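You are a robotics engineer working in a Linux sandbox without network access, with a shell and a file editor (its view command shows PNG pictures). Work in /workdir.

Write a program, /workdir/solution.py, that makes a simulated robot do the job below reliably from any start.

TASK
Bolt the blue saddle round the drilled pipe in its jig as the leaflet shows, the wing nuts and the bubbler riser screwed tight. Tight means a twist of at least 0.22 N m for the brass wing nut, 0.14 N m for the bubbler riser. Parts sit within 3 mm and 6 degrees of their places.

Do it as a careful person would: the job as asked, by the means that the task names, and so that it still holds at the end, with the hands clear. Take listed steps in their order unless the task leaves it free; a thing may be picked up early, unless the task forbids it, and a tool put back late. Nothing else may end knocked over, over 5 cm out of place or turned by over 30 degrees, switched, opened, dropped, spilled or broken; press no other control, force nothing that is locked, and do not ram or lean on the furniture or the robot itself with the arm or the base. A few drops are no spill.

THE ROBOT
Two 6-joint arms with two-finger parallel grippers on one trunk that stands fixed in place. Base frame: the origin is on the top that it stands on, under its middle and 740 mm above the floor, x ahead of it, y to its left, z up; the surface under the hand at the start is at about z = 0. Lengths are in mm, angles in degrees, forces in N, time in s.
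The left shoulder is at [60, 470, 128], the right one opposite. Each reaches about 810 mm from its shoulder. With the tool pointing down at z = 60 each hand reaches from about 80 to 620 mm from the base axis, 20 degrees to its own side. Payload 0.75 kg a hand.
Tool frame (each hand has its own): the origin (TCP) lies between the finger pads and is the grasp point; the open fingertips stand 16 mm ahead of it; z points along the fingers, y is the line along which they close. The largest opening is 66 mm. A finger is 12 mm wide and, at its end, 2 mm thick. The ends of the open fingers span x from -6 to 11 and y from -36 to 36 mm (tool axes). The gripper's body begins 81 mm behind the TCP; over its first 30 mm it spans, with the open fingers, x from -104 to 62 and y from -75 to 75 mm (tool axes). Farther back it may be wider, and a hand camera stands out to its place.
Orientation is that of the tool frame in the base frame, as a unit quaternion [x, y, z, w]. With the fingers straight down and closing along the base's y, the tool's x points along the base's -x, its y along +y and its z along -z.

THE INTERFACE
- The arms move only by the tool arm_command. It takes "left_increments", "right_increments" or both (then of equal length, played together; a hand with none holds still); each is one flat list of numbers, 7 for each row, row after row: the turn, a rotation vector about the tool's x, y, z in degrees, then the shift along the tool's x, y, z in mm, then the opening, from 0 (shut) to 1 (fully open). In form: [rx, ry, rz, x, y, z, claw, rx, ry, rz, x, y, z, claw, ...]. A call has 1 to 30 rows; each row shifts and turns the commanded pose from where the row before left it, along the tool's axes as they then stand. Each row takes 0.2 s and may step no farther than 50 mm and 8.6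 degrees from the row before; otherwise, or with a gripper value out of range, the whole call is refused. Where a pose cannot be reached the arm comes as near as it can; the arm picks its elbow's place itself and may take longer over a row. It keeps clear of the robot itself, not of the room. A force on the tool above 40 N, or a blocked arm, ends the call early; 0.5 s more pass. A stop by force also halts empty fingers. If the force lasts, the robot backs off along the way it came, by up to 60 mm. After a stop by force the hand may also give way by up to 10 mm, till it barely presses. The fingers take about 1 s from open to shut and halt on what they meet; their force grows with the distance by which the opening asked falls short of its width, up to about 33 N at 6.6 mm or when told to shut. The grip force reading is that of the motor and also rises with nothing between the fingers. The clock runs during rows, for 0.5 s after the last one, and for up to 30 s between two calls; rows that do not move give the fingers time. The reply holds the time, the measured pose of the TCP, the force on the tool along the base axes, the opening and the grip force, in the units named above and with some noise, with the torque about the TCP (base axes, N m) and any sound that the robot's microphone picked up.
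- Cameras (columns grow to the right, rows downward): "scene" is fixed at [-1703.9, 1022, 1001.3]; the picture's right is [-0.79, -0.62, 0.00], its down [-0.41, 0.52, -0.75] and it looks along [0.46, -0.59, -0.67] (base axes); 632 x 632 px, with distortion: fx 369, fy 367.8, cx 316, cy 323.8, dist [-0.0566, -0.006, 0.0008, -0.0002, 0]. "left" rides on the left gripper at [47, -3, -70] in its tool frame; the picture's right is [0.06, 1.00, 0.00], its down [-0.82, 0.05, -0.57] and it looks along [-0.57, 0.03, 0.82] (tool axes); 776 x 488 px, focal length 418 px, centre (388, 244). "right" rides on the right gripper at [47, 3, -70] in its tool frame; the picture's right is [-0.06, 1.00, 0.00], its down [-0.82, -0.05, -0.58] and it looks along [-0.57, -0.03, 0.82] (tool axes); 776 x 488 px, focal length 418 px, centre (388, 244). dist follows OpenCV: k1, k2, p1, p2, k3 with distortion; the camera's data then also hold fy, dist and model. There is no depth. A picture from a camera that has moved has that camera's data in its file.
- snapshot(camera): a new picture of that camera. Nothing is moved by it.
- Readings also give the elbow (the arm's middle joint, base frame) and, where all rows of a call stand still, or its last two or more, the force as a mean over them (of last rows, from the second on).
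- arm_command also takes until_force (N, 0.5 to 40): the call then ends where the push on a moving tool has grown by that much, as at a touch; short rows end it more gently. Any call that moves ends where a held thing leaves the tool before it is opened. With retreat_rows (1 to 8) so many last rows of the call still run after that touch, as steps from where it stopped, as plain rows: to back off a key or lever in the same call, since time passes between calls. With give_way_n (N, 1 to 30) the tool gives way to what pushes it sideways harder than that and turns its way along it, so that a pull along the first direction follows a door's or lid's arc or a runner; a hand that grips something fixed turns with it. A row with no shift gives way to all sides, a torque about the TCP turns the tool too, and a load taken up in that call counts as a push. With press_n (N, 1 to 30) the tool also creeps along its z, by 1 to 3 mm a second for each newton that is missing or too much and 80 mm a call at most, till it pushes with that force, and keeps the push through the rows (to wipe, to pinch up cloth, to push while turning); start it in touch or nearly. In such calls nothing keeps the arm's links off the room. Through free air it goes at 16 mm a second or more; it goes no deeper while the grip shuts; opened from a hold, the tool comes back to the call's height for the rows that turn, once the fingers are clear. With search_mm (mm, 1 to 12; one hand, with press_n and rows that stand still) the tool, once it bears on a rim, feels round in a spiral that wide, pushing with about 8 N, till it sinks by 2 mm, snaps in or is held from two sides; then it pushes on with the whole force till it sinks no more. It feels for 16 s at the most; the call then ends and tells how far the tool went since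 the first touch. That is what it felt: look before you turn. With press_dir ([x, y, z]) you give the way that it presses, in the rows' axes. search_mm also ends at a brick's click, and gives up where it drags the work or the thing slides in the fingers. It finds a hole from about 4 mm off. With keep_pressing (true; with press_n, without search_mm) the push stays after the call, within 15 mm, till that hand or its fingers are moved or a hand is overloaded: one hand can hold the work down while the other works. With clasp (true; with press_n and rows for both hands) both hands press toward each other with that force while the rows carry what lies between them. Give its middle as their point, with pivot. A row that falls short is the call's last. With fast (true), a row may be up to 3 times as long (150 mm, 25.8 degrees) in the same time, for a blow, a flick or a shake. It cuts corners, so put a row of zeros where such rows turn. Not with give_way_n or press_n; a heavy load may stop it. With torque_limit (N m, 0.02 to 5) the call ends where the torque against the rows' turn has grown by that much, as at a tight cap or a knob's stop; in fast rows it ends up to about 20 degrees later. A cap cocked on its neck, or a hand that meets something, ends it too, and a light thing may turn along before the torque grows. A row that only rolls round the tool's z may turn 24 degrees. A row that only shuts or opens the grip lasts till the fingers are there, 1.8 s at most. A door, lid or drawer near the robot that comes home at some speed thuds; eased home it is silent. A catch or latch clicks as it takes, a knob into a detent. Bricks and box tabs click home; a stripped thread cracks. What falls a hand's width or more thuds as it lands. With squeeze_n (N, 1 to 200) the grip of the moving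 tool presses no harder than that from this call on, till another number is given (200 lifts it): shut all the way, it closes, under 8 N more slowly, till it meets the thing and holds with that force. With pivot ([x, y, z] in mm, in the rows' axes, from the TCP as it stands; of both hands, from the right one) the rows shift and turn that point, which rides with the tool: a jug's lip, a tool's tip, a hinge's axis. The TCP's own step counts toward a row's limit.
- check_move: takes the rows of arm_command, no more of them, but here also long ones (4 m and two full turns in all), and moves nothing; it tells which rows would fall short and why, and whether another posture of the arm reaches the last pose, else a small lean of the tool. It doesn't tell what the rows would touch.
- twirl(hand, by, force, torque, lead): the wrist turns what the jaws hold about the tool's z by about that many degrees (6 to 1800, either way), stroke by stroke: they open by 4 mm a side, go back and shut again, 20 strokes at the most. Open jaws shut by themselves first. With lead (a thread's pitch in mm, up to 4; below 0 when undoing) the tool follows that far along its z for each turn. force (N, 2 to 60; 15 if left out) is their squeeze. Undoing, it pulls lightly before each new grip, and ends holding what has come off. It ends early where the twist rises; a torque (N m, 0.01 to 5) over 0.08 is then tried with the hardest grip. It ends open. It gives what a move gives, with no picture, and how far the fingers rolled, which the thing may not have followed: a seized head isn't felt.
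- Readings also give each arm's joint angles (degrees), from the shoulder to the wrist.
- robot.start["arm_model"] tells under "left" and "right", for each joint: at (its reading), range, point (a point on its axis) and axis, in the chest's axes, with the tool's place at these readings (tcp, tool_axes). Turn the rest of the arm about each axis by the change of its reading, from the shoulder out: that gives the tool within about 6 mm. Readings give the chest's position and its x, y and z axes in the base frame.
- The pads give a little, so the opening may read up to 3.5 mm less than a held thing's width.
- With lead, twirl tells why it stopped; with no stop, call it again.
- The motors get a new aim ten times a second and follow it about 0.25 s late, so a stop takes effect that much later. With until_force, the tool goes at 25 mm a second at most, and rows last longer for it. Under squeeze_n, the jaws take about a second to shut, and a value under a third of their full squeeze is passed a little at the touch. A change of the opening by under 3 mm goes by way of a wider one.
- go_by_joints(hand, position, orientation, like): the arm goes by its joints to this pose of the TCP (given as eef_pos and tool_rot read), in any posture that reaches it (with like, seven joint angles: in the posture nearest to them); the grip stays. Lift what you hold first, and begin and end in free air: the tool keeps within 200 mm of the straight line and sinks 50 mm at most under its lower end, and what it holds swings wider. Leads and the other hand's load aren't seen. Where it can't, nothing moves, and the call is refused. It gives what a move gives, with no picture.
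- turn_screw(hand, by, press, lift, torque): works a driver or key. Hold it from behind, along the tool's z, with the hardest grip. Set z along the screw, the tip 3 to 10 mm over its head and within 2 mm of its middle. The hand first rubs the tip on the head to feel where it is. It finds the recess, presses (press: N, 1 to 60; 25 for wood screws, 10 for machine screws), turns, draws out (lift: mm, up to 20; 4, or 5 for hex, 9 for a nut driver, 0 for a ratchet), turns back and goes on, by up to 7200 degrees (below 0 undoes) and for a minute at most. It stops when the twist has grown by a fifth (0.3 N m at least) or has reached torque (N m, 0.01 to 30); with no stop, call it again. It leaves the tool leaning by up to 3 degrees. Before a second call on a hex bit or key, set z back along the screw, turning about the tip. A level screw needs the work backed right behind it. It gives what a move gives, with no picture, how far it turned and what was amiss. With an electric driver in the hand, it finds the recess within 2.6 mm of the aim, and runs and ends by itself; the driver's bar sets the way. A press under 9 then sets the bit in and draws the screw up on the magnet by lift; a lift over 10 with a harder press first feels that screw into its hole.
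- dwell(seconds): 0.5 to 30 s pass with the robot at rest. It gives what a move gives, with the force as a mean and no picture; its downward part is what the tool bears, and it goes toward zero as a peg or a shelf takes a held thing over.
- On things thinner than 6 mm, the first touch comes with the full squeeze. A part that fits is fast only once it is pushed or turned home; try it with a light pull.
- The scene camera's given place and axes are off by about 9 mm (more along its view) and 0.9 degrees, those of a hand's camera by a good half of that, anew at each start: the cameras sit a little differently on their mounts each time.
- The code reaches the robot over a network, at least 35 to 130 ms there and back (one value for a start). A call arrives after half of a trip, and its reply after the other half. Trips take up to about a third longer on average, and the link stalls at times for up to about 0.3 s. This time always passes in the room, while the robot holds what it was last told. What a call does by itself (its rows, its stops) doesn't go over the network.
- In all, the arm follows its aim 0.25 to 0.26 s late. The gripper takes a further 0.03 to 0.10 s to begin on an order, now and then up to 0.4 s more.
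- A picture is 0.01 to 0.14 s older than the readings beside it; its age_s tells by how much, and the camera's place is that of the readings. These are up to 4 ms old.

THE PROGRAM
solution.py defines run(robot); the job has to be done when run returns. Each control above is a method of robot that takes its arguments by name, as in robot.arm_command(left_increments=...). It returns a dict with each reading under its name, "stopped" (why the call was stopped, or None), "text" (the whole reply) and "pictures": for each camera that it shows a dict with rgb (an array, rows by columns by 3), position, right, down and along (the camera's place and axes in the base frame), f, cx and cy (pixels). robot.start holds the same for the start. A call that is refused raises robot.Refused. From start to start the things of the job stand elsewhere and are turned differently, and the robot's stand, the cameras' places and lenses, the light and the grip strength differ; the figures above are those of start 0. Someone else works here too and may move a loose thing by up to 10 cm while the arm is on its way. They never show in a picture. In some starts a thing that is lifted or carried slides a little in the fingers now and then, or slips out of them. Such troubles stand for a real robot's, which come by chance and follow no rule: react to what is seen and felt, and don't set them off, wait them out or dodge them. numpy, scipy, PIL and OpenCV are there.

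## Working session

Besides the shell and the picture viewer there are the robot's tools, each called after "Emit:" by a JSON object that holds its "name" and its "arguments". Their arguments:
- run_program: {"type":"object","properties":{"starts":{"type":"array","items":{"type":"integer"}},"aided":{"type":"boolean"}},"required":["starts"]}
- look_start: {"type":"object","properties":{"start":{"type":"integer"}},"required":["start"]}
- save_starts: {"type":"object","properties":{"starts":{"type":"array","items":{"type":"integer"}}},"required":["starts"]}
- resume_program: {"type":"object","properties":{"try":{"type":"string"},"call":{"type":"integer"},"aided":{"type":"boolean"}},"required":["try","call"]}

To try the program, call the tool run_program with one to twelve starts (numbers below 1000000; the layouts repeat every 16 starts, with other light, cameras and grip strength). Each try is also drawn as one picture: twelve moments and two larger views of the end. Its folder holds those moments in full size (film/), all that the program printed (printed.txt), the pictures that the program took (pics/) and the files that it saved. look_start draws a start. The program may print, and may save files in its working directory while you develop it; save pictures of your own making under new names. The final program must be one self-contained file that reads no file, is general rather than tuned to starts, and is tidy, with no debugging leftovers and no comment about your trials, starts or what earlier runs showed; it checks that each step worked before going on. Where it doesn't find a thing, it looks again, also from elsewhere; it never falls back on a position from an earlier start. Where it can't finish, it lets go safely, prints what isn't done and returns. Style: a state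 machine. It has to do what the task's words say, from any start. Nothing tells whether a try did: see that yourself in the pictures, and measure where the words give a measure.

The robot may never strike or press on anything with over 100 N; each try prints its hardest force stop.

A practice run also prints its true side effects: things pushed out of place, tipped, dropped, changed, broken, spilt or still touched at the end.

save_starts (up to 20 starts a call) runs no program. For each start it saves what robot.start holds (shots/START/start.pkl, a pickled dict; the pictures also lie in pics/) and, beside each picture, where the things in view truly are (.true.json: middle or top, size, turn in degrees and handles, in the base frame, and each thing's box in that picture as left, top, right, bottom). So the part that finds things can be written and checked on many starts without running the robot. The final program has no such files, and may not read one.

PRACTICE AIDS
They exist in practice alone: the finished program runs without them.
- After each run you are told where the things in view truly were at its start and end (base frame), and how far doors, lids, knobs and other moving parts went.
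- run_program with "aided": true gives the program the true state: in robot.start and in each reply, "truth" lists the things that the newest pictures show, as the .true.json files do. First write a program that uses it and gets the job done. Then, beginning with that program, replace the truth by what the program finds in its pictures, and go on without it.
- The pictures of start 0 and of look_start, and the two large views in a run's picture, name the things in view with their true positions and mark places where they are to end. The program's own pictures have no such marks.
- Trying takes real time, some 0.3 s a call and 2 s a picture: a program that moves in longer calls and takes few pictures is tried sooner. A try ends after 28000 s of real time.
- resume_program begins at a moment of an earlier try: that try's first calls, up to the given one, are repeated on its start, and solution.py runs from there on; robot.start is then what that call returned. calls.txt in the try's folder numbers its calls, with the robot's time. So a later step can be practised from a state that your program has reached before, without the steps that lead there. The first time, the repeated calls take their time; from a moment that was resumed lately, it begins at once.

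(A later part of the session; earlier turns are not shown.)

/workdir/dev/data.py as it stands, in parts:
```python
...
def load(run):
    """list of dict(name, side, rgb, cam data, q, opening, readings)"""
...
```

```bash
cd /workdir; cat src/k_hand.py dev/wrap.py dev/build.py dev/common.py dev/x5.py dev/lib.py
```

```text
# ---------------------------------------------------------------- handling things

HOVER, FINGER_PLAY = 50.0, 12.0
SURVEY = [(50, 190, 330, -8, 0), (80, 210, 310, 0, 0), (78, 340, 310, 0, 0), (60, 440, 310, 15, 0), (38, 380, 310, 0, 0),
          (40, 380, 310, 0, 90), (10, 380, 310, 0, 90), (-20, 320, 310, 0, 90), (-30, 200, 310, 0, 90),
          (25, 200, 310, 0, 40), (0, 300, 310, 0, -40), (-5, 440, 310, 15, -160), (50, 380, 310, 0, -160)]
TOUR = [(200, -110, 0, 0), (220, -60, 15, -10), (280, 10, 25, 15), (230, 45, -15, 0), (170, 80, -5, -20),
        (220, 110, 15, 0), (200, 170, 0, 10)]
BENCH = (40, 570, -670, 200)


def twins(kind, goal):
    """The poses in which a part at its goal looks the same."""
    return [goal @ pose(rz=yaw) for yaw in np.arange(0, 360, kind.period or 15)]


class Hand:
    """The arm with its eye, what it knows of the bench, and what it holds."""

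    def __init__(self, robot):
        self.robot, self.arm = robot, Arm(robot)
        self.calibration = Calibration(self.arm)
        self.jig = Thing(JIG, pose(300, -200))
        self.things = [Thing(TURRET, pose(*SHOULDER[:2])), Thing(MAST, pose())]
        self.load = self.grip = self.hold = None

    def others(self, thing=None):
        return [other for other in self.things if other is not thing and other is not self.load]

    def solids(self, opening):
        return hand_solids(opening) + ([self.load.mesh.box.moved(self.hold)] if self.load else [])

    def travel(self, goal, claw=None):
        arm = self.arm
        solids = self.solids(arm.opening if claw is None else max(claw, arm.opening))
        if not arm.follow(route(arm, Space(self.others()), goal, solids), claw):
            raise Trouble("the arm was stopped on its way")

    def move(self, *goals, **how):
        if not self.arm.move(*goals, **how):
            raise Trouble("the arm was stopped")

    def look(self):
        """A picture; where it shows the jig, it also keeps the calibration fresh."""
        picture = self.arm.look()
        if self.load:
            self.load.pose = picture.tool @ self.hold
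        if norm(picture.camera[:2, 3] - self.jig.pose[:2, 3]) < 170:
            screens = [t.body(picture) for t in self.things if t.kind and norm(t.middle - self.jig.pose[:3, 3]) < 220]
            self.calibration.see_jig(picture, screens)
            self.move_jig()
        return picture

    def move_jig(self):
        """What is fitted goes with the jig."""
        self.jig.pose = self.calibration.jig
        for thing in self.things:
            if thing.seat is not None:
                thing.pose = self.jig.pose @ thing.seat

    def awkwardness(self, tool, back, space, solids):
        cost = self.arm.strain(tool) + 0.5 * self.arm.strain(back) + (lean_of(tool @ DOWN) / 22) ** 2
        return cost + space.crowding(tool, solids) if space and np.isfinite(cost) else cost

    def choose_grip(self, thing, goals):
        """The grip that suits both the place where a thing is and one of its goals."""
        space, options = Space(self.others(thing)), []
        for grip in thing.kind.grips:
            tool = thing.pose @ grip.tool
            options.append((grip.cost + self.awkwardness(tool, tool @ pose(z=-HOVER), None, None), grip))
        best, at_goal = (np.inf, None), {}
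        for cost, grip in sorted(options, key=lambda option: option[0]):
            if cost >= best[0]:
                break
            tool, solids = thing.pose @ grip.tool, hand_solids(min(grip.width + FINGER_PLAY, FULL_OPENING))
            cost += space.crowding(tool, solids) + space.crowding(tool @ pose(z=-HOVER), hand_solids(FULL_OPENING))
            if cost < best[0]:
                cost += self.choose_goal(goals, inv(grip.tool), grip, space)[0]
                best = min(best, (cost, grip), key=lambda option: option[0])
        return best[1]

    def choose_goal(self, goals, hold, grip, space):
        solids = hand_solids(grip.width + 6)
        options = [(self.awkwardness(goal @ inv(hold), pose(z=HOVER) @ goal @ inv(hold), None, None), goal) for goal in goals]
        best = (np.inf, None)
        for cost, goal in sorted(options, key=lambda option: option[0]):
            if cost >= best[0]:
                break
            best = min(best, (cost + space.crowding(pose(z=1.5) @ goal @ inv(hold), solids), goal), key=lambda option: option[0])
        return best

    def pick(self, thing, grip):
        """Take a thing up. Tells False, with nothing touched, if it is no longer where it was seen."""
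        arm, kind, pictures = self.arm, thing.kind, []
        self.travel(thing.pose @ grip.tool @ pose(z=-HOVER), FULL_OPENING)
        opening = min(grip.width + FINGER_PLAY, FULL_OPENING)
        for back, claw in ((14, max(opening, 45)), (4, opening)):
            pictures.append(self.look())
            seen = refine(pictures, thing, (3, 3, 1, 1, 1, 8), self.others(thing), (8, 6, 4, 2.5, 1.5, 1, 1))
            print('  pick', back, seen.merit.round(2), gap(seen.pose, thing.pose))
            if seen.merit < 0.45:
                return False
            thing.pose = seen.pose
            self.move(thing.pose @ grip.tool @ pose(z=-back), claw=claw, step=15)
        self.move(thing.pose @ grip.tool, step=2)
        print('  at', gap(arm.tool, thing.pose @ grip.tool))
        arm.settle(thing.pose @ grip.tool, grip.pad, 0.7, 0.8, 5)
        print('  settled', gap(arm.tool, thing.pose @ grip.tool))
        arm.send([], 0, hold=2)
        print('  shut', arm.opening, arm.reply['right_finger_force'], gap(arm.tool, thing.pose @ grip.tool))
        hold = inv(arm.tool) @ thing.pose
        self.load, self.grip, self.hold = thing, grip, pose(y=-apply(hold, grip.point)[1]) @ hold
        self.move(pose(z=30) @ arm.tool, step=10)
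        return True

    def see_load(self, picture):
        """Measure how the load sits between the fingers."""
        load = Thing(self.load.mesh, picture.tool @ self.hold, self.load.kind)
        seen = refine([picture], load, (1.5, 0.5, 1.5, 1.5, 3, 5), (), (6, 4, 2.5, 1.5, 1, 1), picture.tool @ pose(*self.grip.pad))
        print('  load', seen.merit.round(2), self.arm.opening, gap(inv(picture.tool) @ seen.pose, self.hold))
        if seen.merit > 0.4:
            self.hold = inv(picture.tool) @ seen.pose
        return seen.merit > 0.4

    def survey(self):
        arm, calibration, pictures = self.arm, self.calibration, []
        arm.resync()
        self.move(raised(arm, arm.tool, 310 - arm.tool[2, 3]), claw=FULL_OPENING)
        for view in SURVEY:
            self.move(radial(*view))
            pictures.append(arm.look())
        calibration.see_fingers([pictures[0], pictures[9]])
        if not any(calibration.spot_jig(pictures[i], self.jig.pose[:2, 3]) for i in (0, 9, 12, 1)):
            raise Trouble("the jig is not to be seen")
        for picture in pictures:
            arm.register(picture)
            calibration.see_jig(picture)
        self.move_jig()
        for picture in pictures:
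            arm.register(picture)
        self.things += [self.jig, spot_leaflet(pictures[3:8], (530, -200)), spot_leaflet(pictures[7:12], (400, -880))]
        for view in TOUR:
            tool = viewpoint(apply(self.jig.pose, [0, 0, 30]), *view)
            if np.isfinite(self.awkwardness(tool, tool, Space(self.things), hand_solids(FULL_OPENING))):
                self.travel(tool)
                pictures.append(self.look())
        for picture in pictures:
            arm.register(picture)
        for kind, count in ((PIPES, 1), (OUTLETS, 1), (LOWERS, 1), (RACKS, 1), (RISERS, 1), (GROMMETS, 1), (NUTS, 2),
                            (BOLTS, 2), (WASHERS, 2)):
            known = [t for t in self.things if t.kind is not RACKS or kind not in (GROMMETS, WASHERS)]
            self.things += search(pictures, kind, known, BENCH, count)
        pipe = next(t for t in self.things if t.kind is PIPES)
        if pipe.pose[2, 3] > 21:
            self.things.append(Thing(CRADLE, pose(*pipe.pose[:2, 3], rz=yaw_of(pipe.pose)), CRADLES))


# ======== dev wrapper
import pickle, contextlib, traceback, io, base64, zlib, sys, time as _time
np.set_printoptions(suppress=True, linewidth=200, precision=2)
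class Log:
    def __init__(s,r): s.r=r; s.start=r.start; s.log=[('start',{},s.strip(r.start))]; s.Refused=r.Refused; s.n=0; s.shots=0; s.fits=[]; s.states={}; s.last_truth=r.start.get('truth') or []
    def strip(s,d): return {k:({c:{a:b for a,b in p.items() if a!='rgb'} for c,p in v.items()} if k=='pictures' else v) for k,v in d.items()}
    def __getattr__(s,n):
        if n.startswith('__'): raise AttributeError(n)
        def f(**kw):
            s.n+=1
            d=getattr(s.r,n)(**kw); s.log.append((n,kw,s.strip(d))); s.shots+=n=='snapshot'
            if d.get('truth'): s.last_truth=d['truth']
            if d.get('stopped') or 'out of reach' in d['text'] or d.get('sound') or d.get('sounds'): print('   !',s.n,d.get('stopped'),[l for l in d['text'].split('\n') if not l.startswith(('left_','right_','chest','time'))])
            return d
        return f
_look=Arm.look
def _look2(s):
    p=_look(s);p.index=LOG.shots-1;return p
Arm.look=_look2
_refine=refine
def refine(pictures,thing,*a,**k):
    r=_refine(pictures,thing,*a,**k)
    LOG.fits.append((thing.kind.name,[(getattr(p,'index',-1),p.view@r.pose,p.view@thing.pose) for p in pictures],r.merit,r.pose));return r
def _shared():
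    out={k:v for k,v in globals().items() if isinstance(v,(Mesh,Kind))}
    return {**out,'LOG':LOG}
class _P(pickle.Pickler):
    def persistent_id(s,o):
        if isinstance(o,(Mesh,Kind,Log)): return next((('g',k) for k,v in _shared().items() if v is o),None)
        if isinstance(o,type) and globals().get(o.__name__) is o and o.__module__==Arm.__module__: return ('g',o.__name__)
        if isinstance(o,Picture): return ('g','_nothing')
_nothing=None
class _U(pickle.Unpickler):
    def persistent_load(s,k): return globals()[k[1]]
def checkpoint(name,obj):
    b=io.BytesIO();_P(b).dump(obj);LOG.states[CALL0+LOG.n]=(name,b.getvalue());print(f'== {name} @ call {CALL0+LOG.n} shot {LOG.shots}')
def restored():
    return _U(io.BytesIO(zlib.decompress(base64.b64decode(STATE)))).load()
def truth(name):
    return [(o['centre'],o['yaw'],o['tilt'],o['foot_top_z']) for o in LOG.last_truth if name in o['name']]
CALL0=globals().get('CALL0',0);STATE=globals().get('STATE')
_body=globals().get('body') or run
def run(robot):
    robot=Log(robot);globals()['LOG']=robot;t0=_time.process_time()
    try:
        with open('out.txt','w') as f, contextlib.redirect_stdout(f):
            try: _body(robot)
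            except Exception: traceback.print_exc(file=f); print('CRASH',traceback.format_exc()[-200:])
    finally:
        pickle.dump(robot.log,open('log.pkl','wb'));pickle.dump(robot.fits,open('fits.pkl','wb'));pickle.dump(robot.states,open('states.pkl','wb'))
    print(''.join(open('out.txt').readlines()[-2:])[-300:],'cpu',round(_time.process_time()-t0))
import glob,sys,pickle,base64,zlib
"""build.py final | dev [files] [run@call]"""
parts=[open(f).read().strip('\n') for f in sorted(glob.glob('/workdir/src/*.py'))]
s='\n\n\n'.join(parts)+'\n'
if sys.argv[1]!='final':
    for f in sys.argv[2:]:
        if '@' in f:
            run,call=f.split('@');st=pickle.load(open(f'/workdir/runs/{run}/states.pkl','rb'))[int(call)]
            s+=f"\nCALL0={call}\nSTATE={base64.b64encode(zlib.compress(st[1])).decode()!r}\n";print('state',st[0])
        else: s+='\n\n'+open(f).read()
    s+=open('/workdir/dev/wrap.py').read()
compile(s,'solution.py','exec')
open('/workdir/solution.py','w').write(s)
def park_left(robot):
    r=robot.start;sh=SHOULDER*[1,-1,1]
    if r['left_eef_pos'][1]<400:
        T=frame(r['left_eef_pos'],Rotation.from_quat(r['left_tool_rot']).as_matrix());rows=[];c=T
        for g in (np.r_[sh[:2]+380*unit(T[:2,3]-sh[:2]),290],np.r_[sh[:2]+[340,0],290]):
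            n=int(norm(g-c[:3,3])/45)+1;d=c[:3,:3].T@(g-c[:3,3])/n;rows+=[0,0,0,*map(float,d),1]*n;c=frame(g,c)
        print(robot.arm_command(left_increments=rows)['left_eef_pos'])
def put(H,goal,entry):
    A=H.arm;thing=H.load
    cost,goal=H.choose_goal(twins(thing.kind,H.jig.pose@goal),H.hold,H.grip,Space(H.others()));seat=inv(H.jig.pose)@goal
    at=lambda z:pose(z=z)@H.jig.pose@seat@inv(H.hold)
    err=lambda:gap(A.tool@H.hold,H.jig.pose@seat)
    H.travel(at(entry+25));H.see_load(H.look());print('  jig',H.calibration.support,err())
    H.move(at(entry+4),step=8);H.see_load(H.look());print('  jig',H.calibration.support,err())
    H.move(at(entry+2),step=8);print('  moved',err())
    print('  settle',A.settle(at(entry+2),H.hold[:3,3],0.3,1.2),err())
    checkpoint('above',H)
    for z in (entry-1,entry-3,-1,-2.5):
        H.move(at(z),step=1,learn=False);print('  down',z,err(),A.reply['right_wrist_force'])
    H.see_load(H.look());print('  end',err())
    A.send([],H.grip.width+8,hold=2);thing.seat=seat;H.load=None;H.move_jig()
    H.move(pose(z=45)@A.tool,step=10,claw=None);A.send([],66,hold=1)
    p=H.look();s=refine([p],thing,(1.5,1.5,2,3,3,10),H.others(thing));print('  placed',s.merit,gap(s.pose,thing.pose),truth(thing.kind.name))
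def body(robot):
    park_left(robot)
    H=Hand(robot);H.survey();print(H.calibration.x)
    for t in H.things:
        if t.kind: print(t.kind.name,six(t.pose),round(t.merit,2))
    checkpoint('surveyed',H)
    for side,b in zip((1,-1),[t for t in H.things if t.kind is BOLTS]):
        goal=pose(side*POST_X,0,POST_TOP-5)
        g=H.choose_grip(b,twins(BOLTS,H.jig.pose@goal));print('grip',six(g.tool@DOWN),A_q(H,b.pose@g.tool))
        if H.pick(b,g):
            H.see_load(H.look());put(H,goal,5)
    checkpoint('bolts',H)
A_q=lambda H,t:H.arm.joints(t)
import glob,sys,os
sys.path.insert(0,'/workdir/dev')
for _f in sorted(glob.glob('/workdir/src/[a-y]_*.py')): exec(compile(open(_f).read(),_f,'exec'))
from data import *
from sheet import sheet
np.set_printoptions(suppress=True,linewidth=170,precision=2)
def pic(v):
    d=dict(v['cam']);d['rgb']=cv2.imread(v['file'])[...,::-1]
    return Picture(d)
def draw(p,items,scale=2,box=None,pad=15,gain=1.0,spacing=3):
    """items: (mesh,t)"""
    im=cv2.resize(np.clip(p.rgb[...,::-1]*float(gain),0,255).astype(np.uint8),None,fx=scale,fy=scale,interpolation=cv2.INTER_CUBIC);allp=[]
    for k,(m,t) in enumerate(items):
        o=Outline(p,m,t,[it for j,it in enumerate(items) if j!=k],spacing)
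        if not len(o.points): continue
        px,_=o.place(t)
        if k==0: allp.append(px)
        for u in (px+.5)*scale-.5: cv2.circle(im,(int(round(u[0]*8)),int(round(u[1]*8))),6,[(0,0,255),(255,0,255),(0,255,255),(255,255,0)][k%4],-1,cv2.LINE_AA,3)
    if box=='auto' and allp:
        a=np.concatenate(allp);box=[*np.maximum(a.min(0)-pad,0),*(a.max(0)+pad)]
    if box is not None and box!='auto':
        b=[max(0,int(x*scale)) for x in box];im=im[b[1]:b[3],b[0]:b[2]]
    return im
def shape_ba(build,P,free,pics,ts,reaches=(3,2,1.5,1,1,1),pose_info=None,others=None,sig=1.0,spacing=3):
    """ts: poses of the object in each camera; each is refined freely (with a weak prior)."""
    P=dict(P);ts=list(ts);n=len(free);P0=dict(P);t0=list(ts)
    for reach in reaches:
        M=build(P);dM=[(build({**P,k:P[k]+.01}).points-M.points)/.01 for k in free]
        H=np.eye(n)/sig**2;g=np.array([P0[k]-P[k] for k in free])/sig**2;blocks=[];rms=[]
        for j,(p,t) in enumerate(zip(pics,ts)):
            o=Outline(p,M,t,others[j] if others else (),spacing)
            if len(o.points)<5: blocks.append(None);continue
            px,nr=o.place(t);off,cl=p.edges_near(px,nr,reach)
            f=lambda pts,tt:(p.project(apply(tt,pts))*nr).sum(1)
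            b,Jp=slopes(lambda x:f(o.points,nudged(t,x)),np.zeros(6))
            e=M.ends[o.edges]
            Js=np.stack([(f(o.points+.01*(d[e[:,0]]*(1-o.share)+d[e[:,1]]*o.share),t)-b)/.01 for d in dM],1)
            w=o.weights*cl/(1+(off/(.55*reach))**2);rms.append(np.sqrt((w*off**2).sum()/w.sum()))
            I=np.eye(6)*.01 if pose_info is None else pose_info
            A=Jp.T@(Jp*w[:,None])+I;B=Jp.T@(Js*w[:,None]);c=Jp.T@(w*off)+I@gap(t0[j],t)
            H+=Js.T@(Js*w[:,None])-B.T@np.linalg.solve(A,B);g+=Js.T@(w*off)-B.T@np.linalg.solve(A,c);blocks.append((A,B,c))
        d=np.linalg.solve(H,g)
        for k,x in zip(free,d): P[k]+=x
        ts=[t if b is None else nudged(t,np.linalg.solve(b[0],b[2]-b[1]@d)) for t,b in zip(ts,blocks)]
    print('rms',round(np.mean(rms),3),{k:round(float(P[k]),2) for k in P})
    return P,ts
def dark_blind(p):
    p.blind=cv2.dilate(cv2.morphologyEx((p.smooth.max(2)-p.smooth.min(2)<12).astype(np.uint8)*(p.smooth.max(2)<75),cv2.MORPH_OPEN,np.ones((15,15))),np.ones((9,9)))>0
    return p
def offline(run,x=None):
    """registered pictures of a run, the calibration and all truth seen"""
    V,L=load(run)
    if x is None: x=pickle.load(open(run+'/cal.pkl','rb'))
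    A=Arm.__new__(Arm);A.offsets,A.mount,A.base=Calibration.chain(x);C=Calibration(A);C.x=x
    P=[A.develop(dict(v['cam'],rgb=cv2.imread(v['file'])[...,::-1]),v['opening']) for v in V if v['side']=='right']
    T={}
    for n,k,r in L:
        for o in r.get('truth') or []: T.setdefault((o['name'],*np.round(o['centre'][:2],-1)),o)
    return A,C,P,list(T.values())
```

View /workdir/start0/pics/000_right.png

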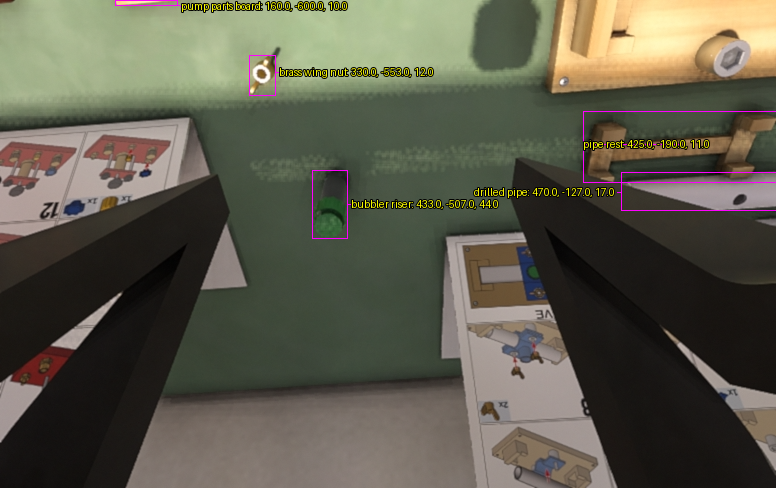

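```bash
cd /workdir; ls v | head -80; ls shots | head -30; cat dev/data.py dev/sheet.py dev/lay.py; cat runs/011_start13/out.txt | head -80
```

```text
a.png
b.png
c.png
0
1
10
11
12
13
14
15
2
3
4
5
6
7
8
9
import pickle,glob,cv2,numpy as np,json
def load(run):
    """list of dict(name, side, rgb, cam data, q, opening, readings)"""
    d=glob.glob(f'/workdir/runs/{run:03d}_*')[0] if isinstance(run,int) else run
    log=pickle.load(open(d+'/log.pkl','rb'))
    files=sorted(f for f in glob.glob(d+'/pics/*.png')+glob.glob(d+'/shots/*.png') if not f.split('/')[-1].startswith('000_'))
    out=[];last=log[0][2];k=0
    for n,kw,r in log[1:]:
        if n=='snapshot':
            side=kw['camera'];c=r['pictures'][side]
            out.append(dict(file=files[k],side=side,cam=c,read=last,truth=r.get('truth'),q=np.delete(last[side+'_joint angles'],2),opening=last[side+'_opening']));k+=1
        elif 'right_eef_pos' in r: last=r
    return out,log
def camT(c):
    T=np.eye(4);T[:3,:3]=np.array([c['right'],c['down'],c['along']]).T
    u,_,v=np.linalg.svd(T[:3,:3]);T[:3,:3]=u@v;T[:3,3]=c['position'];return T
import cv2,numpy as np,sys
def sheet(files,cols,scale=1.0,out='/workdir/v/a.png',crop=None,label=True):
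    ims=[]
    for f in files:
        im=cv2.imread(f) if isinstance(f,str) else f
        if crop: im=im[crop[1]:crop[3],crop[0]:crop[2]]
        im=cv2.resize(im,None,fx=scale,fy=scale,interpolation=cv2.INTER_AREA if scale<1 else cv2.INTER_CUBIC)
        if label and isinstance(f,str): cv2.putText(im,f.split('/')[-1][:-4],(3,14),0,.45,(0,255,255),1)
        ims.append(im)
    h=max(i.shape[0] for i in ims);w=max(i.shape[1] for i in ims)
    ims=[cv2.copyMakeBorder(i,0,h-i.shape[0],0,w-i.shape[1],0) for i in ims]
    while len(ims)%cols: ims.append(np.zeros_like(ims[0]))
    cv2.imwrite(out,np.vstack([np.hstack(ims[i:i+cols]) for i in range(0,len(ims),cols)]))
if __name__=='__main__':
    sheet(sys.argv[3:],int(sys.argv[1]),float(sys.argv[2]))
from lib import *
ims=[];ALL={}
for s in range(16):
    T={}
    for f in glob.glob(f'/workdir/shots/{s}/pics/*.true.json'):
        t=json.load(open(f))
        for o in (t if isinstance(t,list) else t['things']): T[(o['name'],*o['centre'][:2])]=o
    ALL[s]=list(T.values())
    im=np.full((480,380,3),255,np.uint8);f=lambda p:(int((p[0]+60)*.46),int((330-p[1])*.38*1.0))
    f=lambda p:(int((p[0]+100)*.42),int((300-p[1])*.42))
    for o in T.values():
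        c=pose(*o['centre'],rz=o['yaw']);a,b=np.array(o['size'][:2])/2
        col={'saddle bolt':(0,0,0),'brass wing nut':(0,160,200),'bubbler riser':(0,160,0),'orange grommet':(0,100,255),'saddle outlet':(255,0,0),'lower saddle half':(255,150,0),'drilled pipe':(200,0,200),'washer board':(30,80,130)}.get(o['name'],(170,170,170))
        cv2.polylines(im,[np.array([f(p) for p in apply(c,[[a,b,0],[a,-b,0],[-a,-b,0],[-a,b,0]])])],True,col,1+(col!=(170,170,170)))
    cv2.circle(im,f(SHOULDER),4,(0,0,255),-1);cv2.circle(im,f(SHOULDER),int(590*.42),(200,200,255),1);cv2.circle(im,f([0,0]),19,(0,0,255),1);cv2.putText(im,str(s),(5,20),0,.7,(0,0,255),2);cv2.rectangle(im,(0,0),(379,479),(0,0,0))
    ims.append(im)
sheet(ims,4,1)
[  -0.19    0.69    3.6    -0.23   -2.04   -0.67   -1.35   -4.3    -0.31   -0.13   -0.12    1.76    0.19   -0.03  292.79 -282.7     1.07]
pipe [ 400.59 -296.49   23.51    0.21    0.32   90.96] 0.72
saddle outlet [ 403.17 -525.82   -0.67   -0.03   -0.04   63.07] 0.76
lower saddle half [ 120.54 -263.42   -1.04    0.05    0.2    13.14] 0.86
washer board [437.25   9.81  -2.02   0.56   0.33 -93.03] 0.85
bubbler riser [ 198.04 -529.56   -0.39   -0.02   -0.06    5.64] 0.84
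grommet [136.45 114.85  -0.48  -0.02  -0.02   0.16] 0.73
wing nut [ 299.72 -458.07   -1.11   -0.02   -0.08  157.51] 0.69
wing nut [ 133.52 -657.39    0.08    0.02   -0.02  106.44] 0.32
bolt [ 365.98 -127.04   -1.48    0.05   -0.01   -5.56] 0.74
bolt [357.8  -75.68  -0.99   0.    -0.    47.78] 0.72
washer [437.03   9.54  14.72   0.04  -0.06  -0.38] 0.85
washer [382.26  12.37  14.33   0.02  -0.05  -0.46] 0.77
pipe rest [ 400.59 -296.49    0.      0.      0.     90.96] 1.0
== surveyed @ call 42 shot 20
grip [ 1.77  1.77 33.    0.    0.   45.  ] [48.22 28.18 88.68 -0.09 63.25  8.83]
  pick 14 0.78 [ 0.21  0.18  0.32  0.11  0.25 -2.9 ]
  pick 4 0.79 [-0.07 -0.13  0.05 -0.09 -0.15 -0.51]
  at [ 0.42  0.68 -1.18  0.   -0.18  0.02]
  settled [-0.05  0.13 -0.23  0.16  0.1  -0.34]
  shut 6.5 32.3 [ 0.17  0.24  0.59  0.41  0.06 -0.45]
  load 0.65 6.5 [ 0.01 -0.09 -0.15  0.25  0.1   1.54]
  load 0.67 6.5 [-0.12 -0.02  0.26  0.07 -0.04  0.93]
  jig 0.7367159123231386 [ 1.21  0.75 30.78  0.15 -0.26 -1.04]
  load 0.51 6.5 [ 0.14  0.03 -0.1  -0.27  0.17  1.21]
  jig 0.7756183904931785 [-0.78  0.31  8.6   0.16  0.43 -1.38]
  moved [ 0.4  -0.14  6.95 -0.22 -0.13  0.02]
  settle True [ 0.15 -0.26  6.56 -0.26 -0.03  0.12]
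== above @ call 61 shot 25
  down 4 [ 0.33  2.24  5.08  0.27 -0.43  0.19] [0.9, -0.1, 0.9]
  down 2 [-0.13  1.99  4.61  0.33 -0.29  0.34] [-0.7, 1.0, 7.9]
  down -1 [ 0.63  2.07  4.24  0.59 -0.31  0.18] [-3.2, -1.0, 13.5]
  down -2.5 [ 0.92  2.13  4.19  0.6  -0.66 -0.19] [-4.4, -2.5, 15.8]
  load 0.51 6.5 [ 0.08  0.25 -0.36 -0.5  -0.18 -0.67]
  end [ 1.03  2.25  4.54  1.11 -0.52  0.4 ]
  placed 0.39339905797497376 [ 0.26 -0.47  0.47  0.23 -2.64  2.65] [([338.0, -294.0, 52.0], -150.0, 23, [34.0, 70.0]), ([369.0, -84.0, 15.0], -154.0, 0, [0.0, 31.0])]
grip [ 2.5  0.  33.   0.   0.   0. ] [52.93 34.35 77.71 -0.11 68.06  5.19]
  pick 14 0.78 [0.05 0.45 0.36 0.23 0.15 8.03]
  pick 4 0.81 [ 0.05 -0.04 -0.12  0.03 -0.07  1.46]
  at [ 0.2  -0.02  1.24 -0.07  0.03  0.45]
  settled [ 1.11  0.52  1.58  0.17 -0.46 -0.23]
  shut 6.6 33.2 [ 0.73  1.23  1.83  0.37 -0.36 -0.24]
  load 0.64 6.6 [ 0.02 -0.08 -0.2  -0.15  0.25  0.56]
  load 0.69 6.6 [-0.14 -0.1   0.5   0.44  0.19  0.79]
  jig 0.7749956601024846 [-0.13  0.81 30.33 -0.19 -0.78 -0.97]
  load 0.63 6.6 [ 0.31  0.22 -0.05 -0.46  0.53 -1.8 ]
  jig 0.7773436520562687 [-0.4  -0.24  8.59 -0.13  0.53  1.72]
  moved [ 0.6  -0.44  5.95 -0.2   0.05  0.15]
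  settle False [-0.31  0.96  6.2   0.15 -0.4   0.29]
== above @ call 99 shot 32
  down 4 [-0.23 -1.23  3.79 -0.16  0.18  0.28] [-1.0, 0.3, 1.2]
  down 2 [ 0.46  0.2   1.54  0.07  0.2  -0.67] [0.0, -0.8, 1.6]
  down -1 [ 0.2  -0.14 -1.19  0.06 -0.08  0.06] [-0.7, 0.0, 1.2]
  down -2.5 [ 0.4  -0.22 -1.41  0.02 -0.24  0.31] [-1.4, -1.5, 3.6]
  load 0.65 6.6 [-0.5  -0.22  0.34  0.48 -0.55  0.98]
  end [ 1.32  0.18 -1.59  0.27 -1.01 -0.67]
  placed 0.6841677879628764 [ 0.81 -0.19 -0.92 -0.1  -0.21 -1.14] [([260.0, -290.0, 51.0], -150.0, 0, [35.0, 66.0])]
== bolts @ call 108 shot 34
```

```bash
cd /workdir; cat dev/x7.py; python3 - <<'E'
import pickle
L=pickle.load(open('runs/013_start13/log.pkl','rb'))
for n,k,r in L[:40]:
    if 'right_eef_pos' in r: print(n[:4],len(k.get('right_increments',[]))//7,r['right_eef_pos'],r['right_tool_rot'],r['right_joint angles'],r['right_wrist_force'])
print(L[3][2]['text'])
E
```

```text
def body(robot):
    H=restored();A=H.arm
    H.move(pose(z=25)@A.tool,step=5);A.resync();D=[]
    qr=lambda:joints_for(A.read)
    print(qr(),joints_for(A.command)-qr())
    for j in (0,2,4):
        off=joints_for(A.command)-qr()
        for d in (1,-1,1,-1):
            a=0.15;line=[]
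            for k in range(16):
                q0=qr();c=q0+off;e=np.eye(6)[j]*d*a
                A.send([forward(c+e),forward(c)]);s=qr()-q0
                line.append(f'{a:.2f}:{d*s[j]:.2f}'+('*' if np.abs(np.delete(s,j)).max()>.05 else ''));D.append((j,d,a,s))
                a+=0.05 if abs(s[j])<.025 else -0.05
            print(j,d,' '.join(line))
    pickle.dump(D,open('D.pkl','wb'));print('.\n.')
star 0 [343.8, -286.6, 75.2] [-0.417, 0.909, -0.024, 0.009] [34.6, 3.1, 0.0, 116.8, -3.4, 59.6, -13.0] [0.1, 0.4, 0.5]
arm_ 5 [343.8, -285.2, 101.6] [-0.419, 0.908, -0.025, 0.008] [34.9, 1.0, 0.0, 113.8, -3.4, 64.9, -13.3] [0.3, -0.1, -3.8]
go_b 0 [343.9, -285.2, 101.8] [-0.419, 0.908, -0.025, 0.008] [34.9, 1.0, 0.0, 113.8, -3.4, 64.9, -13.3] [-0.1, 0.5, -0.6]
arm_ 2 [343.9, -285.1, 101.8] [-0.419, 0.908, -0.025, 0.008] [34.9, 1.0, 0.0, 113.8, -3.4, 64.9, -13.3] [-1.0, 0.0, -0.7]
arm_ 2 [344.0, -285.1, 101.9] [-0.418, 0.908, -0.025, 0.009] [34.9, 1.0, 0.0, 113.8, -3.4, 64.9, -13.3] [-1.1, -0.6, -0.4]
arm_ 2 [344.0, -285.1, 101.9] [-0.418, 0.908, -0.025, 0.009] [34.9, 1.0, 0.0, 113.8, -3.4, 64.9, -13.3] [-0.6, 0.1, -0.4]
arm_ 2 [344.4, -284.8, 102.0] [-0.419, 0.908, -0.025, 0.01] [34.9, 1.0, 0.0, 113.8, -3.4, 64.7, -13.3] [2.1, 1.3, 0.3]
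arm_ 2 [344.6, -284.6, 102.0] [-0.418, 0.908, -0.025, 0.011] [34.9, 1.0, 0.0, 113.8, -3.4, 64.6, -13.3] [0.8, -1.0, 0.7]
arm_ 2 [345.1, -284.0, 102.0] [-0.419, 0.907, -0.025, 0.013] [34.9, 1.0, 0.0, 113.8, -3.4, 64.4, -13.3] [1.0, 1.1, 0.4]
arm_ 2 [345.6, -283.2, 101.9] [-0.419, 0.908, -0.024, 0.015] [35.0, 1.0, 0.0, 113.8, -3.4, 64.1, -13.3] [1.8, 0.6, 0.9]
arm_ 2 [346.3, -282.7, 102.0] [-0.42, 0.907, -0.024, 0.018] [35.0, 1.0, 0.0, 113.8, -3.4, 63.8, -13.3] [0.5, 1.1, 0.1]
arm_ 2 [346.3, -282.6, 102.0] [-0.42, 0.907, -0.024, 0.018] [35.0, 1.0, 0.0, 113.8, -3.4, 63.8, -13.3] [-0.8, 0.7, -1.2]
arm_ 2 [346.4, -282.5, 102.0] [-0.42, 0.907, -0.023, 0.018] [35.0, 1.0, 0.0, 113.8, -3.4, 63.7, -13.3] [1.4, 0.4, -0.8]
arm_ 2 [346.4, -282.3, 102.0] [-0.42, 0.907, -0.023, 0.018] [35.0, 0.9, 0.0, 113.8, -3.4, 63.7, -13.3] [1.1, -0.2, 0.5]
arm_ 2 [346.9, -281.8, 101.9] [-0.42, 0.907, -0.023, 0.02] [35.0, 0.9, 0.0, 113.8, -3.4, 63.5, -13.3] [1.8, 1.2, -0.2]
arm_ 2 [346.9, -281.9, 101.9] [-0.42, 0.907, -0.023, 0.02] [35.0, 0.9, 0.0, 113.8, -3.4, 63.5, -13.3] [0.2, -0.6, -0.5]
arm_ 2 [347.7, -281.3, 101.8] [-0.421, 0.907, -0.023, 0.022] [35.0, 0.9, 0.0, 113.8, -3.4, 63.3, -13.3] [0.4, -0.1, 0.8]
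arm_ 2 [347.8, -281.2, 101.8] [-0.421, 0.907, -0.023, 0.022] [35.0, 0.9, 0.0, 113.8, -3.4, 63.3, -13.3] [0.2, 0.5, -0.2]
arm_ 2 [347.9, -281.1, 101.8] [-0.42, 0.907, -0.022, 0.023] [35.0, 0.9, 0.0, 113.8, -3.4, 63.2, -13.3] [-0.2, 0.2, 0.3]
arm_ 2 [347.9, -281.1, 101.8] [-0.42, 0.907, -0.022, 0.023] [35.0, 0.9, 0.0, 113.8, -3.4, 63.2, -13.3] [0.0, 0.3, -0.3]
arm_ 2 [348.2, -280.6, 102.0] [-0.42, 0.907, -0.023, 0.024] [35.0, 0.9, 0.0, 113.8, -3.4, 63.0, -13.3] [-0.2, 0.5, -0.2]
arm_ 2 [348.2, -280.6, 102.0] [-0.42, 0.907, -0.023, 0.024] [35.0, 0.9, 0.0, 113.8, -3.4, 63.0, -13.3] [-0.1, -0.9, -0.3]
arm_ 2 [348.3, -280.6, 102.1] [-0.42, 0.907, -0.022, 0.025] [35.0, 0.9, 0.0, 113.8, -3.4, 63.0, -13.3] [-0.3, 1.0, 0.5]
arm_ 2 [348.4, -280.5, 102.1] [-0.42, 0.907, -0.022, 0.025] [35.0, 0.9, 0.0, 113.8, -3.4, 63.0, -13.3] [0.0, 0.4, -1.1]
arm_ 2 [348.5, -280.5, 102.1] [-0.42, 0.907, -0.022, 0.025] [35.0, 0.9, 0.0, 113.8, -3.4, 63.0, -13.3] [-0.5, 0.7, -0.4]
arm_ 2 [348.8, -280.2, 102.3] [-0.42, 0.907, -0.021, 0.026] [35.0, 0.9, 0.0, 113.8, -3.4, 62.8, -13.3] [-0.1, 1.0, -0.2]
arm_ 2 [348.8, -280.2, 102.3] [-0.42, 0.907, -0.021, 0.026] [35.0, 0.9, 0.0, 113.8, -3.4, 62.8, -13.3] [0.5, -0.3, 0.3]
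arm_ 2 [348.8, -280.2, 102.3] [-0.42, 0.907, -0.021, 0.026] [35.0, 0.9, 0.0, 113.8, -3.4, 62.8, -13.3] [-0.4, -0.8, -0.8]
arm_ 2 [348.9, -280.2, 102.4] [-0.42, 0.907, -0.021, 0.026] [35.0, 0.9, 0.0, 113.8, -3.4, 62.8, -13.3] [-0.9, -0.3, 0.4]
arm_ 2 [348.8, -280.2, 102.4] [-0.42, 0.907, -0.021, 0.026] [35.0, 0.9, 0.0, 113.8, -3.4, 62.9, -13.3] [-1.1, 0.0, 0.0]
arm_ 2 [348.9, -280.2, 102.5] [-0.42, 0.907, -0.021, 0.026] [35.0, 0.9, 0.0, 113.8, -3.4, 62.9, -13.3] [-1.9, -0.8, -0.7]
arm_ 2 [349.3, -280.2, 102.6] [-0.42, 0.907, -0.022, 0.028] [35.0, 0.9, 0.0, 113.7, -3.4, 62.8, -13.3] [2.2, 0.4, 0.5]
arm_ 2 [349.8, -280.2, 102.6] [-0.42, 0.907, -0.022, 0.028] [35.0, 0.9, 0.0, 113.7, -3.4, 62.8, -13.3] [0.3, -0.7, 0.5]
arm_ 2 [350.3, -280.0, 102.6] [-0.42, 0.907, -0.021, 0.028] [35.0, 0.9, 0.0, 113.8, -3.4, 62.6, -13.3] [0.3, 1.0, -0.6]
arm_ 2 [350.3, -280.0, 102.6] [-0.42, 0.907, -0.021, 0.028] [35.0, 0.9, 0.0, 113.7, -3.4, 62.6, -13.4] [-0.9, -1.1, 0.0]
arm_ 2 [350.3, -280.0, 102.6] [-0.42, 0.907, -0.021, 0.028] [35.0, 0.9, 0.0, 113.7, -3.4, 62.6, -13.3] [0.3, -1.1, -1.2]
arm_ 2 [350.2, -280.0, 102.7] [-0.42, 0.907, -0.021, 0.028] [35.0, 0.9, 0.0, 113.7, -3.4, 62.7, -13.3] [-2.4, -1.0, -0.4]
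arm_ 2 [350.2, -280.0, 102.8] [-0.42, 0.907, -0.021, 0.028] [35.0, 0.9, 0.0, 113.7, -3.4, 62.7, -13.3] [-2.6, -1.6, -1.5]
arm_ 2 [350.3, -279.9, 102.8] [-0.42, 0.907, -0.021, 0.028] [35.0, 0.9, 0.0, 113.7, -3.4, 62.7, -13.3] [-0.7, -0.2, -0.2]
arm_ 2 [351.0, -279.4, 103.2] [-0.42, 0.907, -0.021, 0.031] [35.0, 0.9, 0.0, 113.7, -3.4, 62.4, -13.3] [-0.4, 0.0, -0.7]
time_s: 108.1
left_eef_pos: [394.1, 471.6, 201.9]
left_tool_rot: [0.0, 1.0, -0.001, -0.01]
left_wrist_force: [-0.8, -0.5, -0.9]
left_wrist_torque: [0.0, 0.03, -0.01]
left_opening: 66.0
left_finger_force: 0.0
left_joint angles: [-0.4, -3.8, 0.0, 99.4, 0.1, 85.6, -0.4]
left_elbow: [99.6, 468.6, 429.5]
right_eef_pos: [343.9, -285.1, 101.8]
right_tool_rot: [-0.419, 0.908, -0.025, 0.008]
right_wrist_force: [-1.0, 0.0, -0.7]
right_wrist_torque: [0.01, -0.01, -0.01]
right_opening: 6.3
right_finger_force: 33.1
right_joint angles: [34.9, 1.0, 0.0, 113.8, -3.4, 64.9, -13.3]
right_elbow: [113.0, -433.7, 427.7]
right joints allow a turn about the tool's z of: [180.0, -160.0]
chest position: [0.0, 0.0, 128.1]
chest axes: [[1.0, 0.0, 0.0], [0.0, 1.0, 0.0], [0.0, 0.0, 1.0]]
```

```bash
cd /workdir/dev; python3 lay.py; python3 - <<'E'
import glob,json
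for s in (13,9):
    T={}
    for f in glob.glob(f'/workdir/shots/{s}/pics/*.true.json'):
        t=json.load(open(f))
        for o in (t if isinstance(t,list) else t['things']): T[(o['name'],*o['centre'][:2])]=o
    print(s)
    for o in T.values(): print('  ',o['name'],o['centre'],o['size'],o['yaw'],o['tilt'])
E
```

```text
13
   lower saddle half [128.0, -268.0, 10.0] [48.0, 106.0, 20.0] -168.0 0
   drilled pipe [408.0, -306.0, 25.0] [200.0, 33.0, 33.0] -90.0 4
   saddle outlet [406.0, -535.0, 22.0] [48.0, 106.0, 44.0] -118.0 0
   saddle bolt [376.0, -136.0, 15.0] [13.0, 15.0, 31.0] -160.0 0
   saddle washer [395.0, 3.0, 17.0] [20.0, 19.0, 2.0] -94.0 0
   saddle bolt [369.0, -84.0, 15.0] [13.0, 15.0, 31.0] -154.0 0
   brass wing nut [304.0, -465.0, 12.0] [35.0, 14.0, 23.0] -24.0 0
   brass wing nut [473.0, -436.0, 12.0] [35.0, 14.0, 23.0] -158.0 0
   bubbler riser [200.0, -535.0, 44.0] [27.0, 27.0, 88.0] 116.0 0
   green valve bonnet [350.0, 550.0, 29.0] [48.0, 48.0, 57.0] -90.0 0
   valve leaflet [629.0, 360.0, 133.0] [420.0, 193.0, 265.0] -90.0 0
   torn diaphragm [440.0, 230.0, 16.0] [41.0, 41.0, 32.0] -90.0 0
   pipe rest [406.0, -306.0, 11.0] [150.0, 56.0, 21.0] -90.0 0
   tray [380.0, 125.0, 12.0] [110.0, 90.0, 24.0] -90.0 0
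   new diaphragm [270.0, 145.0, 16.0] [41.0, 41.0, 32.0] -90.0 0
   saddle leaflet [612.0, -326.0, 133.0] [420.0, 193.0, 265.0] -90.0 0
9
   lower saddle half [175.0, -68.0, 10.0] [48.0, 106.0, 20.0] 18.0 0
   drilled pipe [437.0, -463.0, 17.0] [200.0, 33.0, 33.0] -79.0 0
   saddle outlet [76.0, -314.0, 22.0] [48.0, 106.0, 44.0] 13.0 0
   bubbler riser [260.0, -335.0, 44.0] [27.0, 27.0, 88.0] -7.0 0
   valve leaflet [629.0, 460.0, 133.0] [420.0, 193.0, 265.0] -90.0 0
   torn diaphragm [440.0, 330.0, 16.0] [41.0, 41.0, 32.0] -90.0 0
   test gauge [245.0, -600.0, 44.0] [51.0, 22.0, 73.0] -90.0 0
   green valve bonnet [350.0, 650.0, 29.0] [48.0, 48.0, 57.0] -90.0 0
   tray [380.0, 225.0, 12.0] [110.0, 90.0, 24.0] -90.0 0
   new diaphragm [270.0, 245.0, 16.0] [41.0, 41.0, 32.0] -90.0 0
   pipe rest [425.0, -190.0, 11.0] [150.0, 56.0, 21.0] -90.0 0
   pump parts board [160.0, -600.0, 10.0] [100.0, 230.0, 20.0] -90.0 0
   pump leaflet [459.0, -835.0, 133.0] [420.0, 193.0, 265.0] -90.0 0
```

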